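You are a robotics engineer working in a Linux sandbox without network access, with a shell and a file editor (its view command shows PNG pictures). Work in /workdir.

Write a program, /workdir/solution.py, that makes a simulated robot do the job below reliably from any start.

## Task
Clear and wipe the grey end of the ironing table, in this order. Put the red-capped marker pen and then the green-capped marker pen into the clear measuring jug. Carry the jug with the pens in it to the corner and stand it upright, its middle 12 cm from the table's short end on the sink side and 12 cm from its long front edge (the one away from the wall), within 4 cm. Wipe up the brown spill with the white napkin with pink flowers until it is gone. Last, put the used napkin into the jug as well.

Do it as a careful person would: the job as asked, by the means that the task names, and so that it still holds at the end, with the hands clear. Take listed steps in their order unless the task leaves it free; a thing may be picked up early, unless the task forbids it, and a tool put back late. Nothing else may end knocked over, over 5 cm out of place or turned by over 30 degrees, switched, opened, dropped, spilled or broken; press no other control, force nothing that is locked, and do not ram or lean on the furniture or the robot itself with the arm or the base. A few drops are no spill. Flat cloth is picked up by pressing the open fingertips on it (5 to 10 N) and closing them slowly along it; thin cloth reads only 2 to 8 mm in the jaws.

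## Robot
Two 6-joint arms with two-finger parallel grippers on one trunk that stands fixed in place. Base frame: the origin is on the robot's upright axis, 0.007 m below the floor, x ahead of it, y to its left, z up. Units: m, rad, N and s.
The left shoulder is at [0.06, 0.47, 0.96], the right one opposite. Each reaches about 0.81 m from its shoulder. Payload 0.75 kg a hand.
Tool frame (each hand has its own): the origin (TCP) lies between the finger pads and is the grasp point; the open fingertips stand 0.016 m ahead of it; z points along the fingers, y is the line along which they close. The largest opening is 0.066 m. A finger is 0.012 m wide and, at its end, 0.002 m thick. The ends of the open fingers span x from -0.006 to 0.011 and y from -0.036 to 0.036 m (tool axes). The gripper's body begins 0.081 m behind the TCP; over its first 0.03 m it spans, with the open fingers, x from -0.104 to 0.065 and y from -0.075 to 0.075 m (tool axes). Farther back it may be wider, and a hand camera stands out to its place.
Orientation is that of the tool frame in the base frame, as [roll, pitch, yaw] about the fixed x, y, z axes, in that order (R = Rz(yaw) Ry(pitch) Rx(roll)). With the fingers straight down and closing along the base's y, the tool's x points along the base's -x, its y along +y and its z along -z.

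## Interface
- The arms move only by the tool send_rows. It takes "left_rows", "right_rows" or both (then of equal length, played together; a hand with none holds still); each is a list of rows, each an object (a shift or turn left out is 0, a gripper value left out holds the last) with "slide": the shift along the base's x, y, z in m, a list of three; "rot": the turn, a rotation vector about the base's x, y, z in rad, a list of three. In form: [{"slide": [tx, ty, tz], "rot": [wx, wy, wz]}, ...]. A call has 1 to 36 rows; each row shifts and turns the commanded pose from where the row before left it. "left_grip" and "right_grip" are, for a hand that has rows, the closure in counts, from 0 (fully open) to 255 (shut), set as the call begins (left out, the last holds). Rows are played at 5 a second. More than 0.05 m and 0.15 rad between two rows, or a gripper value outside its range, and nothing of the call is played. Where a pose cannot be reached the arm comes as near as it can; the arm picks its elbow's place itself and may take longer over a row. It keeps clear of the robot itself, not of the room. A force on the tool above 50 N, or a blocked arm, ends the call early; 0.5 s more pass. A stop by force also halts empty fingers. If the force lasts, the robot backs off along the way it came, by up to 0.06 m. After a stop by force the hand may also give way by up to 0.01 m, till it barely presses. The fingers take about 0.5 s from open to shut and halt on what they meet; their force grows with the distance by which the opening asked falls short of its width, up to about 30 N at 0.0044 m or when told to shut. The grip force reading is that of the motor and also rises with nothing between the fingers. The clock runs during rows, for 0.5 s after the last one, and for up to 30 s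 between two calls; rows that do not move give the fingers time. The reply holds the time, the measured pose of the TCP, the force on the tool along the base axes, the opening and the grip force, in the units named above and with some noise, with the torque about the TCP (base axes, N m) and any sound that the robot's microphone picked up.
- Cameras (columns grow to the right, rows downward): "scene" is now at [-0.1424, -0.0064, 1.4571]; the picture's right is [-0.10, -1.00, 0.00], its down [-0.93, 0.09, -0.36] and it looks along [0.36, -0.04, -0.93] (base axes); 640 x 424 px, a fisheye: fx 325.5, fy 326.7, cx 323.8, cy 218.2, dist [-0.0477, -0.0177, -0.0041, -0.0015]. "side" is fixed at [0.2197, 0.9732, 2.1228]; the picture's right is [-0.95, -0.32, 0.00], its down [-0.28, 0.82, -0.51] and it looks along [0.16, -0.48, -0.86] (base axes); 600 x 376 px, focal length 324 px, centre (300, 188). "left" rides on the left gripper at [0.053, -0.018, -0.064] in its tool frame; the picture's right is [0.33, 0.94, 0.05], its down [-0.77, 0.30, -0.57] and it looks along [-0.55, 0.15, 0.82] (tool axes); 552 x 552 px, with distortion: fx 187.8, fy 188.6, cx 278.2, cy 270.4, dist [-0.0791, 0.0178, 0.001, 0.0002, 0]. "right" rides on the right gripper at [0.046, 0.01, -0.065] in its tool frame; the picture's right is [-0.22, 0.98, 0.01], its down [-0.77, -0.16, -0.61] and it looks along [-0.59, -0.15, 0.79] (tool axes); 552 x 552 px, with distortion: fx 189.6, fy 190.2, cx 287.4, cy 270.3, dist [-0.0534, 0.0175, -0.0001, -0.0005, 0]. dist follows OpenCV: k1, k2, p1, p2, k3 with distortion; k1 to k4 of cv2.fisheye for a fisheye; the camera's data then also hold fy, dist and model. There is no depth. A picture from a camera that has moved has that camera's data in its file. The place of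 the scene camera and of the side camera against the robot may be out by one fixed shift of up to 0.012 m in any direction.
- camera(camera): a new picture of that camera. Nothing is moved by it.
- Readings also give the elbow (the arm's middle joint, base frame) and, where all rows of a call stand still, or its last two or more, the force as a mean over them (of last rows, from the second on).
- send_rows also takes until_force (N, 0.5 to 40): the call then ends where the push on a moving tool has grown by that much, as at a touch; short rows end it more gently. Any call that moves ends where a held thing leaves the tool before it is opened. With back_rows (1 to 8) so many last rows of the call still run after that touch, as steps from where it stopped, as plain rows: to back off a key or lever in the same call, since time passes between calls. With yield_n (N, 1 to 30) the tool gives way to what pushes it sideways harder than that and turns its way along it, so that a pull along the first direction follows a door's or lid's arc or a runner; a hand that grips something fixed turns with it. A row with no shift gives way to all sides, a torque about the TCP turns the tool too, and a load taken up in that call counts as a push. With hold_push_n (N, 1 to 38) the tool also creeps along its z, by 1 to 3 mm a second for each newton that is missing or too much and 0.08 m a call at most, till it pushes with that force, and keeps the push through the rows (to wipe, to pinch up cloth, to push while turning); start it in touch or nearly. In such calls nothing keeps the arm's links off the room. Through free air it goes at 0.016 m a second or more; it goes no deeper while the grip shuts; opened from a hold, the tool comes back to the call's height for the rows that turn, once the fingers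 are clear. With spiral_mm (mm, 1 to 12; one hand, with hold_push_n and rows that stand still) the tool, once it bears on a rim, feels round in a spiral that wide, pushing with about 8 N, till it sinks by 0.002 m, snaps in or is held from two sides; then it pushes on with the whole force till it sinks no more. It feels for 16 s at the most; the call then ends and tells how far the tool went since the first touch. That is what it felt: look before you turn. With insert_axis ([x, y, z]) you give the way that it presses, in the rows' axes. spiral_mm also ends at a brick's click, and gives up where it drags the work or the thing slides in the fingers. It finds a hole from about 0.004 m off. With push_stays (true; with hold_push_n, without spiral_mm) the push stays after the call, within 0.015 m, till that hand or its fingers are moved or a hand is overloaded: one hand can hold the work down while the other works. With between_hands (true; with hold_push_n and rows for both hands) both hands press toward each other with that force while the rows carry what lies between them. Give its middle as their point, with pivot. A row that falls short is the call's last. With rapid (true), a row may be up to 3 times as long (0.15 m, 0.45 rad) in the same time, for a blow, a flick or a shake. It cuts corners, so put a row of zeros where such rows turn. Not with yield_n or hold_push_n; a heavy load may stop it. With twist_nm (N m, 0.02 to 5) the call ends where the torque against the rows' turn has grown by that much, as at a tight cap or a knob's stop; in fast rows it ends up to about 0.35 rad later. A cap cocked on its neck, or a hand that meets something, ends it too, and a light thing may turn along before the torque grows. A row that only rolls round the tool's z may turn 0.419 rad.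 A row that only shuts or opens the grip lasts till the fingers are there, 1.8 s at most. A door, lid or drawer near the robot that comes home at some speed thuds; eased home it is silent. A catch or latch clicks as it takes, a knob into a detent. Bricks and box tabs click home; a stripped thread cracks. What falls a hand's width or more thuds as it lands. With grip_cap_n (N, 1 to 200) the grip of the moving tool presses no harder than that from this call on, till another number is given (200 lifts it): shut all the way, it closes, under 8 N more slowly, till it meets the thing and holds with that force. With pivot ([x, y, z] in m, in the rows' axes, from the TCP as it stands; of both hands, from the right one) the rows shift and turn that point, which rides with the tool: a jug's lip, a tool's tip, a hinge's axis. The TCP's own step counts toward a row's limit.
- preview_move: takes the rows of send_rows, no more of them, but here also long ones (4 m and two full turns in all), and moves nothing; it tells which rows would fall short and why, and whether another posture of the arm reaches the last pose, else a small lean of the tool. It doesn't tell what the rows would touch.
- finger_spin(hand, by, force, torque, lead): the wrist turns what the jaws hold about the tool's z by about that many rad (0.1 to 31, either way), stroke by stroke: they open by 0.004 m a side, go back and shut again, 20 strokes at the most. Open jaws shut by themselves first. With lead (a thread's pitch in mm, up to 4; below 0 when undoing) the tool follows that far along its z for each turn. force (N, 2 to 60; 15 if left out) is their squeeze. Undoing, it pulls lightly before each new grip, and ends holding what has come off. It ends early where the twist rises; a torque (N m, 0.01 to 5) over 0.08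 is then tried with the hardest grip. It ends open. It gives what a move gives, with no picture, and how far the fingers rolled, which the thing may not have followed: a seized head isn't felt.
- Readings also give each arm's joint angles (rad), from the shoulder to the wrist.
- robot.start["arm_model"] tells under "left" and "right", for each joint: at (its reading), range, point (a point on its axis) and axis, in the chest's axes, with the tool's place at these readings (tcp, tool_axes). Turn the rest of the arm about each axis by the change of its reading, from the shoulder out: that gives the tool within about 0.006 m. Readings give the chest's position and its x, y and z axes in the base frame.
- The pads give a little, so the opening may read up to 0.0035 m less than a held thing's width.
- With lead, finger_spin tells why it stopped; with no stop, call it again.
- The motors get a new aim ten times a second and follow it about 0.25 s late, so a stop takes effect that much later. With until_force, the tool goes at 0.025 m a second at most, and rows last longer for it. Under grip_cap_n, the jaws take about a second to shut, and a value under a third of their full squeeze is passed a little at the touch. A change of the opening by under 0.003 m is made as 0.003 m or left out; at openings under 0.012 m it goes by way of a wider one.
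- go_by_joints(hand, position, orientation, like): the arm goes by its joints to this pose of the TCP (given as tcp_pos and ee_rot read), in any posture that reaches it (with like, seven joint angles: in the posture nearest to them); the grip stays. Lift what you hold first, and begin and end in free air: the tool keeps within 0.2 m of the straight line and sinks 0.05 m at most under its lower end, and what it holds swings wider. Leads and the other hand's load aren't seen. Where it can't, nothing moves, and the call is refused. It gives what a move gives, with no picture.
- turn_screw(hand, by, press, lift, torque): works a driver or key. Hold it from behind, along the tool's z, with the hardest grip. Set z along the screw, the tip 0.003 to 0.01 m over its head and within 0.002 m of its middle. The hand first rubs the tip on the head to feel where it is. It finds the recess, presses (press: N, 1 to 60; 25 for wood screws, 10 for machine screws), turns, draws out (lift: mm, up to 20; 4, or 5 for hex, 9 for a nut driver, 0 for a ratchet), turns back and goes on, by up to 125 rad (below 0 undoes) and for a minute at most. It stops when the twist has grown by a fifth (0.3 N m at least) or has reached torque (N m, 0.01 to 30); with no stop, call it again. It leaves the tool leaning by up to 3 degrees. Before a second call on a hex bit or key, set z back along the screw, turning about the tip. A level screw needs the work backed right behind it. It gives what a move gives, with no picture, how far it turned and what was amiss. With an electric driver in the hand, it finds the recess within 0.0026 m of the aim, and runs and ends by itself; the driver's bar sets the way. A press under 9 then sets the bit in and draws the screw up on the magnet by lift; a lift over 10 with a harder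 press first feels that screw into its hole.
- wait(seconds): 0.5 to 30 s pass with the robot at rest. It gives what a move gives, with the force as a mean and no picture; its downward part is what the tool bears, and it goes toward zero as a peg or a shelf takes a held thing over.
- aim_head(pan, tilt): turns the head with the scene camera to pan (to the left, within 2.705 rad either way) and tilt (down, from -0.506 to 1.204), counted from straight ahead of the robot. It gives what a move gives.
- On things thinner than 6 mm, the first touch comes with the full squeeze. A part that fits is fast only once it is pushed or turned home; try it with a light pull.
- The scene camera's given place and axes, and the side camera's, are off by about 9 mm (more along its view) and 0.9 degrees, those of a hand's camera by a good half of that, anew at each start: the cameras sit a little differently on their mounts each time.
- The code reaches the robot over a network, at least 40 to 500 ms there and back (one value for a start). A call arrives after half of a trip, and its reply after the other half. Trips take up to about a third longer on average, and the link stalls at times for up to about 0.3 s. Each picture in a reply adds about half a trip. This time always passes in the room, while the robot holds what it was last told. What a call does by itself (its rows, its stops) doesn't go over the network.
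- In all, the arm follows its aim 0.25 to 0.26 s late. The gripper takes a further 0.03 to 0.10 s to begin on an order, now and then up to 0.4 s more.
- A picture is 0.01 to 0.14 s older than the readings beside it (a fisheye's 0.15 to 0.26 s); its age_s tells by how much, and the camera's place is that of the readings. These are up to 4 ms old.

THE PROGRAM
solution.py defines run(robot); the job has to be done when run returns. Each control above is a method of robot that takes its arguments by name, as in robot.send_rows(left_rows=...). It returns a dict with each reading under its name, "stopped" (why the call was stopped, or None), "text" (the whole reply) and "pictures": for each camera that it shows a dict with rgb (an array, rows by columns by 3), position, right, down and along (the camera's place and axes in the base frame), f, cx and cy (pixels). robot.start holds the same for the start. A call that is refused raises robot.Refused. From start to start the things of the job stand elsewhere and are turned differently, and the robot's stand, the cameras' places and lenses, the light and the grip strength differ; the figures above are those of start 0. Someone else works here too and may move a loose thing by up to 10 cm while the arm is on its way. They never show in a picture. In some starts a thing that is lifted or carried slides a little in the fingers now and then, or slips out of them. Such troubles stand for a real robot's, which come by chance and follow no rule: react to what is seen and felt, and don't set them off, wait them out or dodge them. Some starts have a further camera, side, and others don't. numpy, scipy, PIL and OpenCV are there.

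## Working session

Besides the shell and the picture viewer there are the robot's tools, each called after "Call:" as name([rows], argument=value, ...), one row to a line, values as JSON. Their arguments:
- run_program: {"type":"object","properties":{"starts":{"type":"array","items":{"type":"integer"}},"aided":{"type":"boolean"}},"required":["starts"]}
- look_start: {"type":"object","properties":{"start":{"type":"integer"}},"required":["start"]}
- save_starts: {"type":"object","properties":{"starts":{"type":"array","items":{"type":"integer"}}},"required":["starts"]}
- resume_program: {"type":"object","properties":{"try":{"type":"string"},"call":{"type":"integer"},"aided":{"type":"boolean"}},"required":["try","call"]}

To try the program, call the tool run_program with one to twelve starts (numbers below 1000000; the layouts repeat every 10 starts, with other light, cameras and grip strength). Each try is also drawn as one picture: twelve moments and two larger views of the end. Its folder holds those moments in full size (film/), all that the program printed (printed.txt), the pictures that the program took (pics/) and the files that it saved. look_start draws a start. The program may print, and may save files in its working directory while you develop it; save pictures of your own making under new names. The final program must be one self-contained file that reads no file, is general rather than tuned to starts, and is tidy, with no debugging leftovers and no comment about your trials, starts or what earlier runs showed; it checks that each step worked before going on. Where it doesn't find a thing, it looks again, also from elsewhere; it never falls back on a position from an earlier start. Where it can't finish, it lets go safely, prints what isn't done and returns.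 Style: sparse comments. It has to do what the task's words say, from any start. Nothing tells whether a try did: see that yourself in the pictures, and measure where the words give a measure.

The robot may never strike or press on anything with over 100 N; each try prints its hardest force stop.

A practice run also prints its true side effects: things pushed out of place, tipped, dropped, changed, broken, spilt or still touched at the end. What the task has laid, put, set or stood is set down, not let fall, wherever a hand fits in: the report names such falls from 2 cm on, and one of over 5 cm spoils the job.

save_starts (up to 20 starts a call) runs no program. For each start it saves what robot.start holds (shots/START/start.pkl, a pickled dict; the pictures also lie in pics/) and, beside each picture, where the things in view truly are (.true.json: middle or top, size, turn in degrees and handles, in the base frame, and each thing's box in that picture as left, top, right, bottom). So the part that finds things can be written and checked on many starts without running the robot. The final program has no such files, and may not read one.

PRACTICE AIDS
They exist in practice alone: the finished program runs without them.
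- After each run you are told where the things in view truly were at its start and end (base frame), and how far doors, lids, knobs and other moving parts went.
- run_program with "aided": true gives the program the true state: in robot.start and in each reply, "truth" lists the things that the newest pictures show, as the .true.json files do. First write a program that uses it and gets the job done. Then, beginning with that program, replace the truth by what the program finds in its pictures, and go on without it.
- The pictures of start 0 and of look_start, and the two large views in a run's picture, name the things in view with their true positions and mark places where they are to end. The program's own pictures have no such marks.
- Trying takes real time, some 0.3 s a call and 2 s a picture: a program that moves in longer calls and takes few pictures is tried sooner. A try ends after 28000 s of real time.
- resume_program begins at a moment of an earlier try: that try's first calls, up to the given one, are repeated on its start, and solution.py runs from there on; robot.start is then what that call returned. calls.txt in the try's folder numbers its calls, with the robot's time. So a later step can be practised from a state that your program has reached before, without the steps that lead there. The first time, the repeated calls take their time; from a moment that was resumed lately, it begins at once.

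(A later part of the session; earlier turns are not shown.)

```bash
cd /workdir && for k in 0 1 2 3 4 5 6 7 8 9; do echo "== 205$k"; cat runs/023_start205$k/printed.txt; done; cat dev/goal.py; cat dev/ends.py; cat dev/show.py; python dev/goal.py 2050:0.516,0.609,-44 2051:0.366,0.649,-52 2052:0.435,0.708,-153 2053:0.399,0.59,-143 2054:0.394,0.641,-48 2055:0.452,0.7,-38 2056:0.488,0.699,-138 2057:0.414,0.643,-159 2058:0.418,0.601,-82 2059:0.358,0.66,-53; ls runs/023_start2050 runs/023_start2050/film
```

```text
== 2050
== 2051
== 2052
== 2053
== 2054
== 2055
== 2056
== 2057
== 2058
== 2059
"""goal.py start:x,y,turn ... : error of the reported jug middle, and of its axis, against the true goal"""
exec(open('/workdir/dev/lib.py').read())
for a in sys.argv[1:]:
    st,v=a.split(':'); x,y,t=map(float,v.split(',')); T=truth(int(st)); c=T['grey table corner'][0]; s=c['size'][0]/.4
    yaw=np.radians([v for k,v in c.items() if 'turn' in k or 'yaw' in k][0]); g=np.array(c['top'])+(0.2455*s-.12)*heading(yaw)+(.12-.146*s)*heading(yaw+np.pi/2)
    m=np.array([x,y,0]); h=2*(T['measuring jug'][0]['centre'][2]-c['top'][2]); ax=m-0.115*h*heading(np.radians(t))
    print(st,g[:2],'middle off %.0f mm, axis off %.0f mm'%(1e3*gap(m,g),1e3*gap(ax,g)))
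"""ends.py runs... : last scene picture cropped at the jug + last close hand view of the jug"""
exec(open('/workdir/dev/lib.py').read())
ims=[]
for r in sys.argv[1:]:
    J=loadstate(r); S=[J.S[k] for k in sorted(J.S)]; c=S[-1].pixels(J.things['jug'].top).astype(int)
    for s in (S[-5:] if len(sys.argv)==2 else S[-1:]): ims.append(cv2.resize(s.rgb[max(0,c[1]-55):c[1]+65,c[0]-75:c[0]+45],(552,552),interpolation=cv2.INTER_CUBIC))
    cv2.putText(ims[-1],r.split('start')[-1],(5,50),0,1.8,(255,255,0),3); ims.append(J.V[sorted(J.V)[-2]].rgb)
save(ims,6,sc=.4)
"""show.py run n [cols] [size]: last n pictures (or a:b), scene ones cropped to the table's end"""
import sys,glob,cv2,numpy as np
fs=[f for f in sorted(glob.glob(f'/workdir/runs/{sys.argv[1]}/pics/*.png')) if 'side' not in f]
a=sys.argv[2]; fs=eval(f'fs[{a}]') if ':' in a else [fs[int(i)] for i in a.split(',')] if ',' in a else fs[-int(a):]
cols=int(sys.argv[3]) if len(sys.argv)>3 else 4; n=int(sys.argv[4]) if len(sys.argv)>4 else 300; ims=[]
for f in fs:
    im=cv2.imread(f)
    if 'scene' in f: im=im[130:310,220:400]
    im=cv2.resize(im,(n,n),interpolation=cv2.INTER_AREA if len(im)>n else cv2.INTER_CUBIC); cv2.putText(im,f.split('/')[-1][:3],(2,12),0,.45,(0,255,255)); ims.append(im)
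ims+=[0*ims[0]]*(-len(ims)%cols); cv2.imwrite('/workdir/dev/m.png',np.vstack([np.hstack(ims[i:i+cols]) for i in range(0,len(ims),cols)]))
2050 [0.514 0.604] middle off 5 mm, axis off 18 mm
2051 [0.367 0.646] middle off 3 mm, axis off 19 mm
2052 [0.441 0.708] middle off 6 mm, axis off 13 mm
2053 [0.41 0.59] middle off 11 mm, axis off 12 mm
2054 [0.391 0.645] middle off 5 mm, axis off 11 mm
2055 [0.445 0.7  ] middle off 7 mm, axis off 12 mm
2056 [0.494 0.701] middle off 6 mm, axis off 10 mm
2057 [0.421 0.643] middle off 7 mm, axis off 11 mm
2058 [0.413 0.602] middle off 5 mm, axis off 15 mm
2059 [0.351 0.661] middle off 7 mm, axis off 15 mm
runs/023_start2050:
calls.txt
film
film.png
pics
printed.txt
solution.py

runs/023_start2050/film:
00_0s.png
01_14s.png
02_42s.png
03_82s.png
04_102s.png
05_130s.png
06_155s.png
07_200s.png
08_239s.png
09_281s.png
10_353s.png
11_406s.png
```

```bash
cd /workdir && cat > dev/last.py <<'E'
"""last.py out runs... : the last jug close-up and the last picture of the spill's place"""
import sys,glob,cv2,numpy as np
ims=[]
for r in sys.argv[2:]:
    fs=sorted(glob.glob(f'/workdir/runs/{r}/pics/*left.png'))
    col=[cv2.resize(cv2.imread(f)[40:440,76:476],(330,330),interpolation=cv2.INTER_AREA) for f in fs[-2:]]
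    cv2.putText(col[0],r.split('start')[-1],(4,22),0,.8,(0,255,255),2); ims.append(np.vstack(col))
ims+=[0*ims[0]]*(-len(ims)%5)
cv2.imwrite(sys.argv[1],np.vstack([np.hstack(ims[i:i+5]) for i in range(0,len(ims),5)]))
E
python dev/last.py dev/last023.png 023_start205{0,1,2,3,4,5,6,7,8,9}
```

```text
(no output)
```

View /workdir/dev/last023.png

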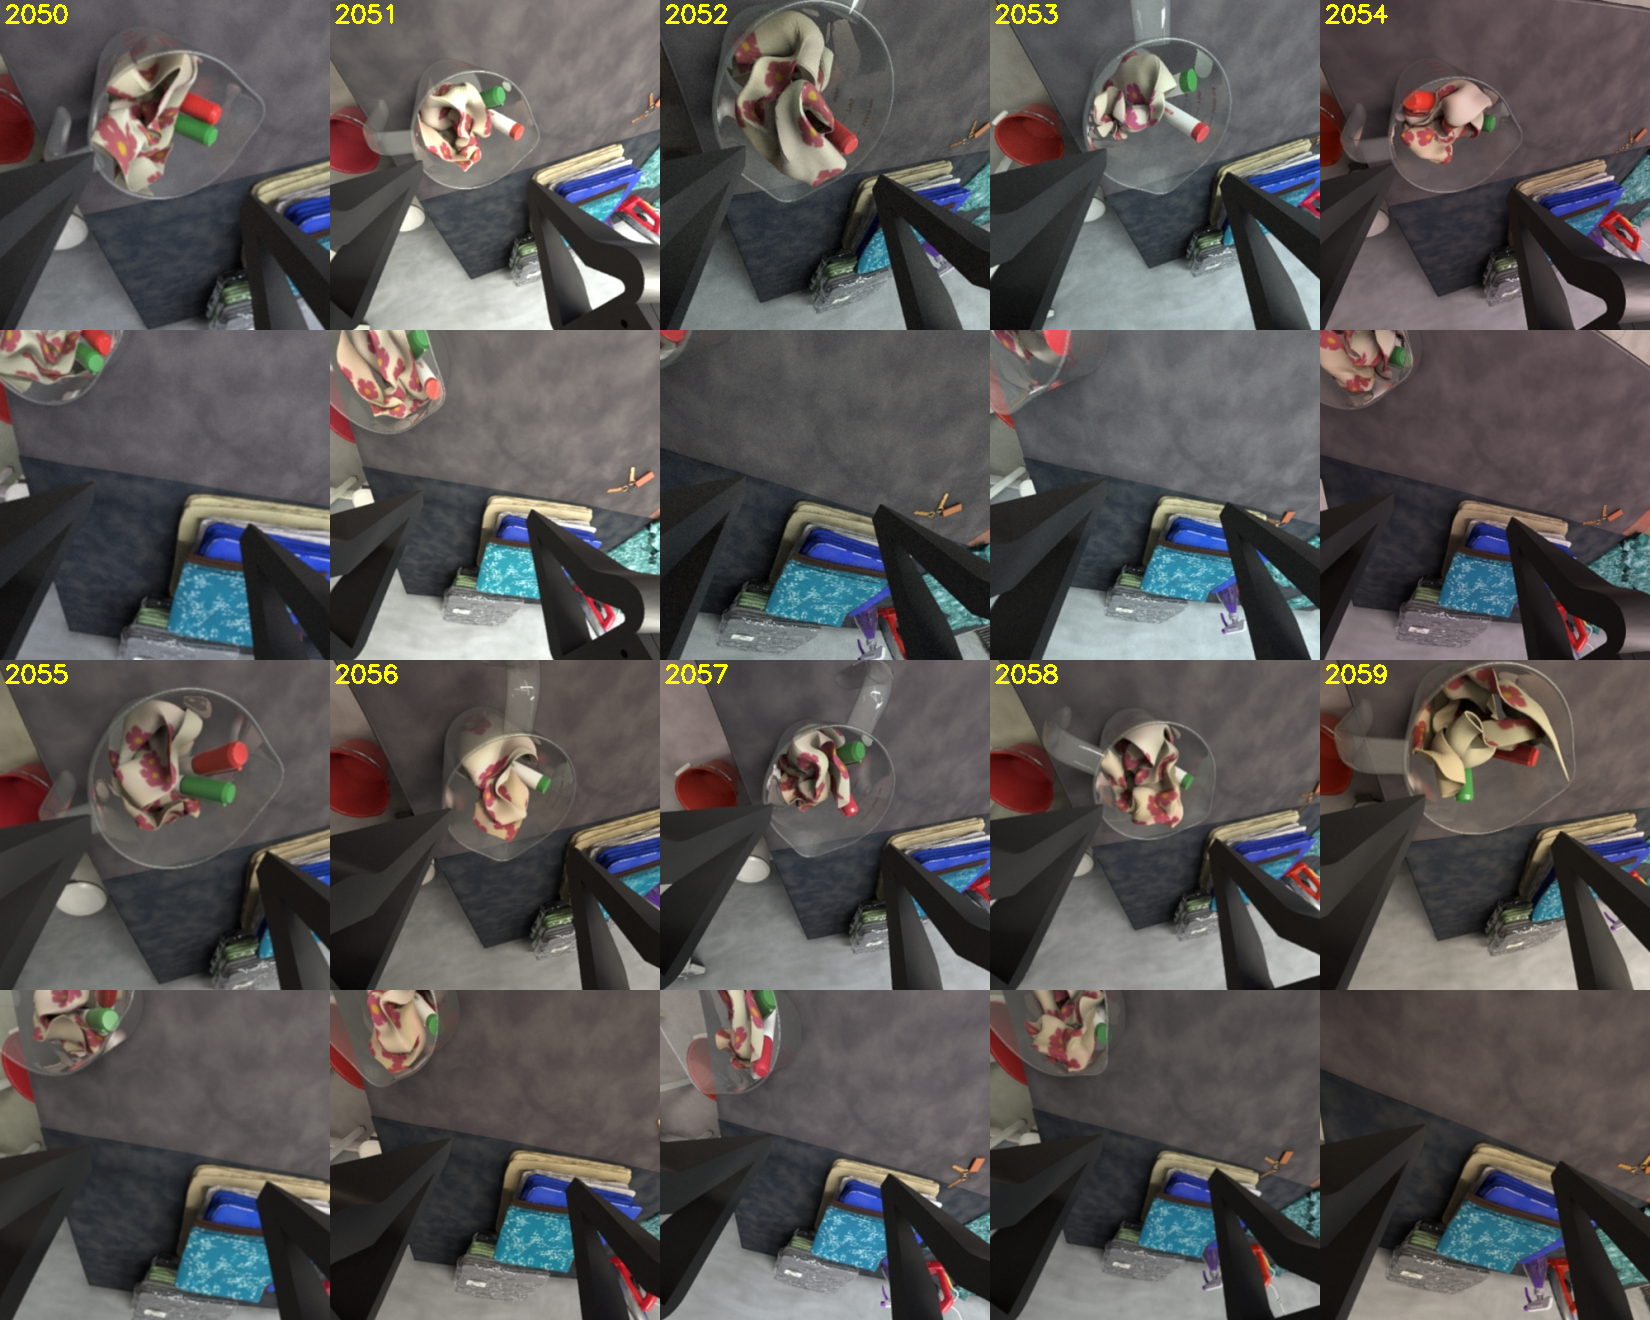

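View /workdir/runs/023_start2059/film.png

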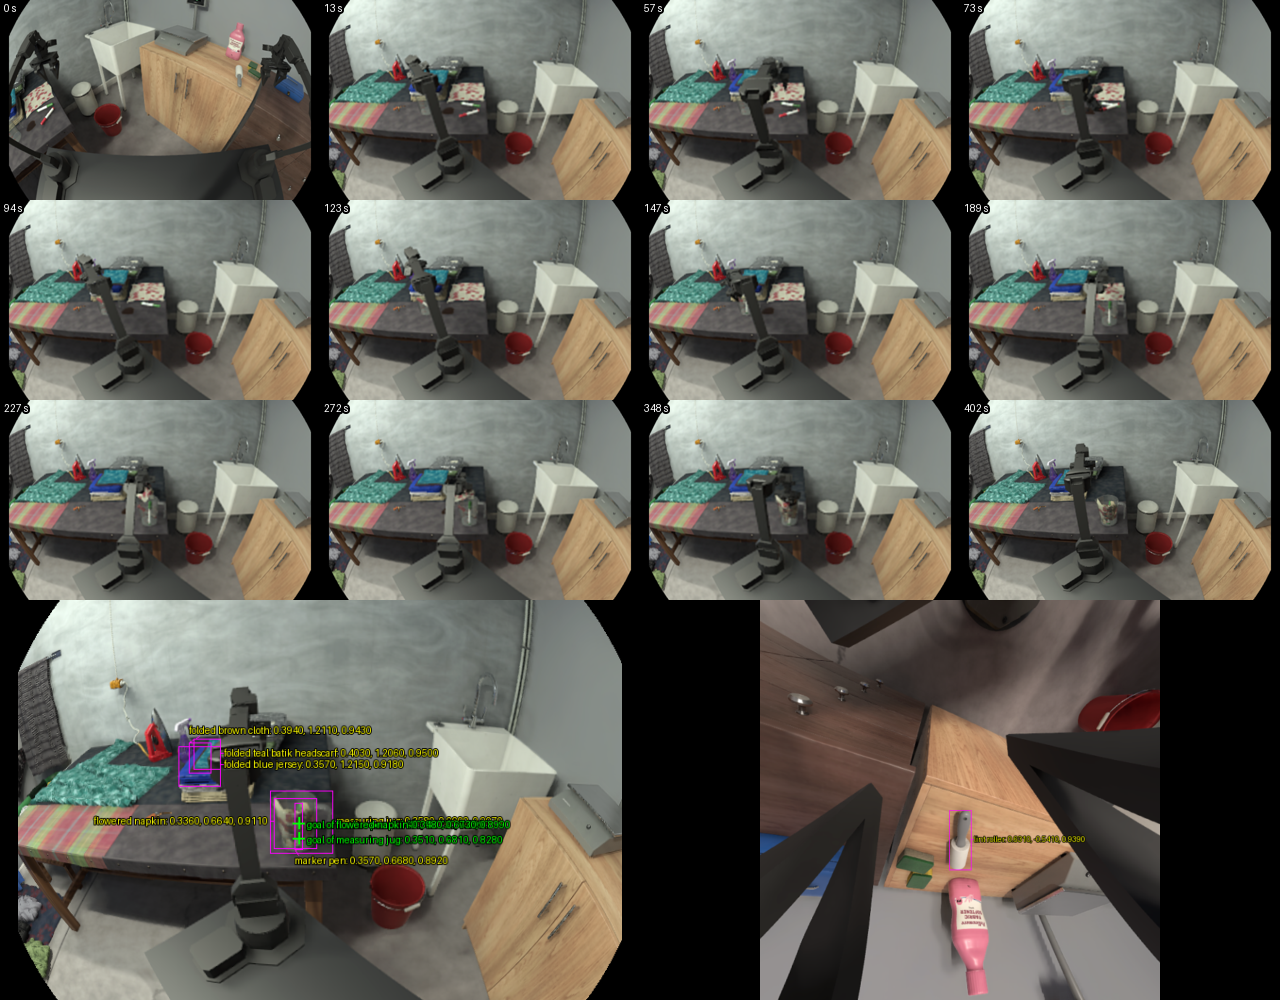

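```bash
cd /workdir && head -5 runs/023_start2059/calls.txt | cut -c1-220; for k in 0 1 2 3 4 5 6 7 8 9; do echo "205$k closes: $(grep -c -E '255' runs/023_start205$k/calls.txt)"; done; sed -n 120,251p runs/023_start2059/calls.txt | cut -c1-110 | awk 'NR%1==0' | head -140; cmp solution.py runs/023_start2059/solution.py && echo same
```

```text
1 1.6 s aim_head
2 1.7 s camera
3 4.1 s send_rows
4 4.2 s camera
5 6.4 s send_rows
2050 closes: 1
2051 closes: 0
2052 closes: 0
2053 closes: 2
2054 closes: 0
2055 closes: 0
2056 closes: 0
2057 closes: 1
2058 closes: 0
2059 closes: 0
120 188.6 s camera
121 189.8 s send_rows
122 191.0 s send_rows
123 191.7 s send_rows
124 192.5 s send_rows
125 193.3 s send_rows
126 194.0 s send_rows
127 194.8 s send_rows
128 195.9 s send_rows
129 196.9 s send_rows
130 198.3 s send_rows
131 199.9 s send_rows
132 201.1 s send_rows
133 202.7 s send_rows
134 206.6 s send_rows
135 206.7 s camera
136 208.5 s send_rows
137 208.5 s camera
138 209.4 s camera
139 211.0 s send_rows
140 211.0 s camera
141 212.2 s camera
142 213.9 s send_rows
143 213.9 s camera
144 215.6 s camera
145 217.4 s send_rows
146 217.4 s camera
147 227.3 s send_rows
148 228.7 s send_rows
149 229.5 s send_rows
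150 230.2 s send_rows
151 231.0 s send_rows
152 231.7 s send_rows
153 232.5 s send_rows
154 233.3 s send_rows
155 234.0 s send_rows
156 234.8 s send_rows
157 235.5 s send_rows
158 236.7 s send_rows
159 238.3 s send_rows
160 239.2 s send_rows
161 242.0 s send_rows
162 244.8 s send_rows
163 244.8 s camera
164 246.6 s send_rows
165 246.7 s camera
166 251.1 s send_rows
167 252.3 s send_rows
168 253.0 s send_rows
169 258.0 s send_rows
170 258.1 s camera
171 260.9 s send_rows
172 260.9 s camera
173 265.1 s send_rows
174 265.1 s camera
175 266.4 s send_rows
176 267.6 s send_rows
177 268.4 s send_rows
178 269.1 s send_rows
179 270.0 s send_rows
180 270.7 s send_rows
181 271.7 s send_rows
182 272.9 s send_rows
183 274.4 s send_rows
184 275.6 s send_rows
185 276.6 s send_rows
186 277.7 s send_rows
187 279.8 s send_rows
188 290.2 s send_rows
189 292.9 s send_rows
190 293.7 s send_rows
191 294.5 s send_rows
192 295.3 s send_rows
193 296.1 s send_rows
194 303.8 s send_rows
195 307.4 s send_rows
196 312.3 s send_rows
197 312.3 s camera
198 314.4 s send_rows
199 314.4 s camera
200 314.5 s camera
201 316.7 s send_rows
202 316.8 s camera
203 316.9 s camera
204 319.5 s send_rows
205 319.6 s camera
206 322.6 s send_rows
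207 330.4 s send_rows
208 338.1 s send_rows
209 343.5 s send_rows
210 345.7 s send_rows
211 347.0 s send_rows
212 348.4 s send_rows
213 350.8 s send_rows
214 351.7 s send_rows
215 353.5 s send_rows
216 353.5 s camera
217 355.1 s send_rows
218 355.2 s camera
219 356.8 s send_rows
220 356.8 s camera
221 361.6 s send_rows
222 363.0 s send_rows
223 363.9 s send_rows
224 364.9 s send_rows
225 366.1 s send_rows
226 367.2 s send_rows
227 368.2 s send_rows
228 373.9 s send_rows
229 375.7 s send_rows
230 376.9 s send_rows
231 377.6 s send_rows
232 378.4 s send_rows
233 379.1 s send_rows
234 379.9 s send_rows
235 380.7 s send_rows
236 382.0 s send_rows
237 384.4 s send_rows
238 386.0 s send_rows
239 389.7 s send_rows
240 389.8 s camera
241 391.6 s send_rows
242 391.6 s camera
243 393.2 s send_rows
244 393.3 s camera
245 396.0 s send_rows
246 396.1 s camera
247 397.9 s send_rows
248 397.9 s camera
249 400.6 s send_rows
250 400.7 s camera
251 401.7 s send_rows
same
```

```bash
cd /workdir && python dev/show.py 023_start2059 28 7 210 && cp dev/m.png dev/a2059.png && python dev/show.py 023_start2052 21 7 210 && python -c "
import cv2,numpy as np
cv2.imwrite('dev/both023.png',np.vstack([cv2.imread('dev/a2059.png'),cv2.imread('dev/m.png')]))"
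```

```text
(no output)
```

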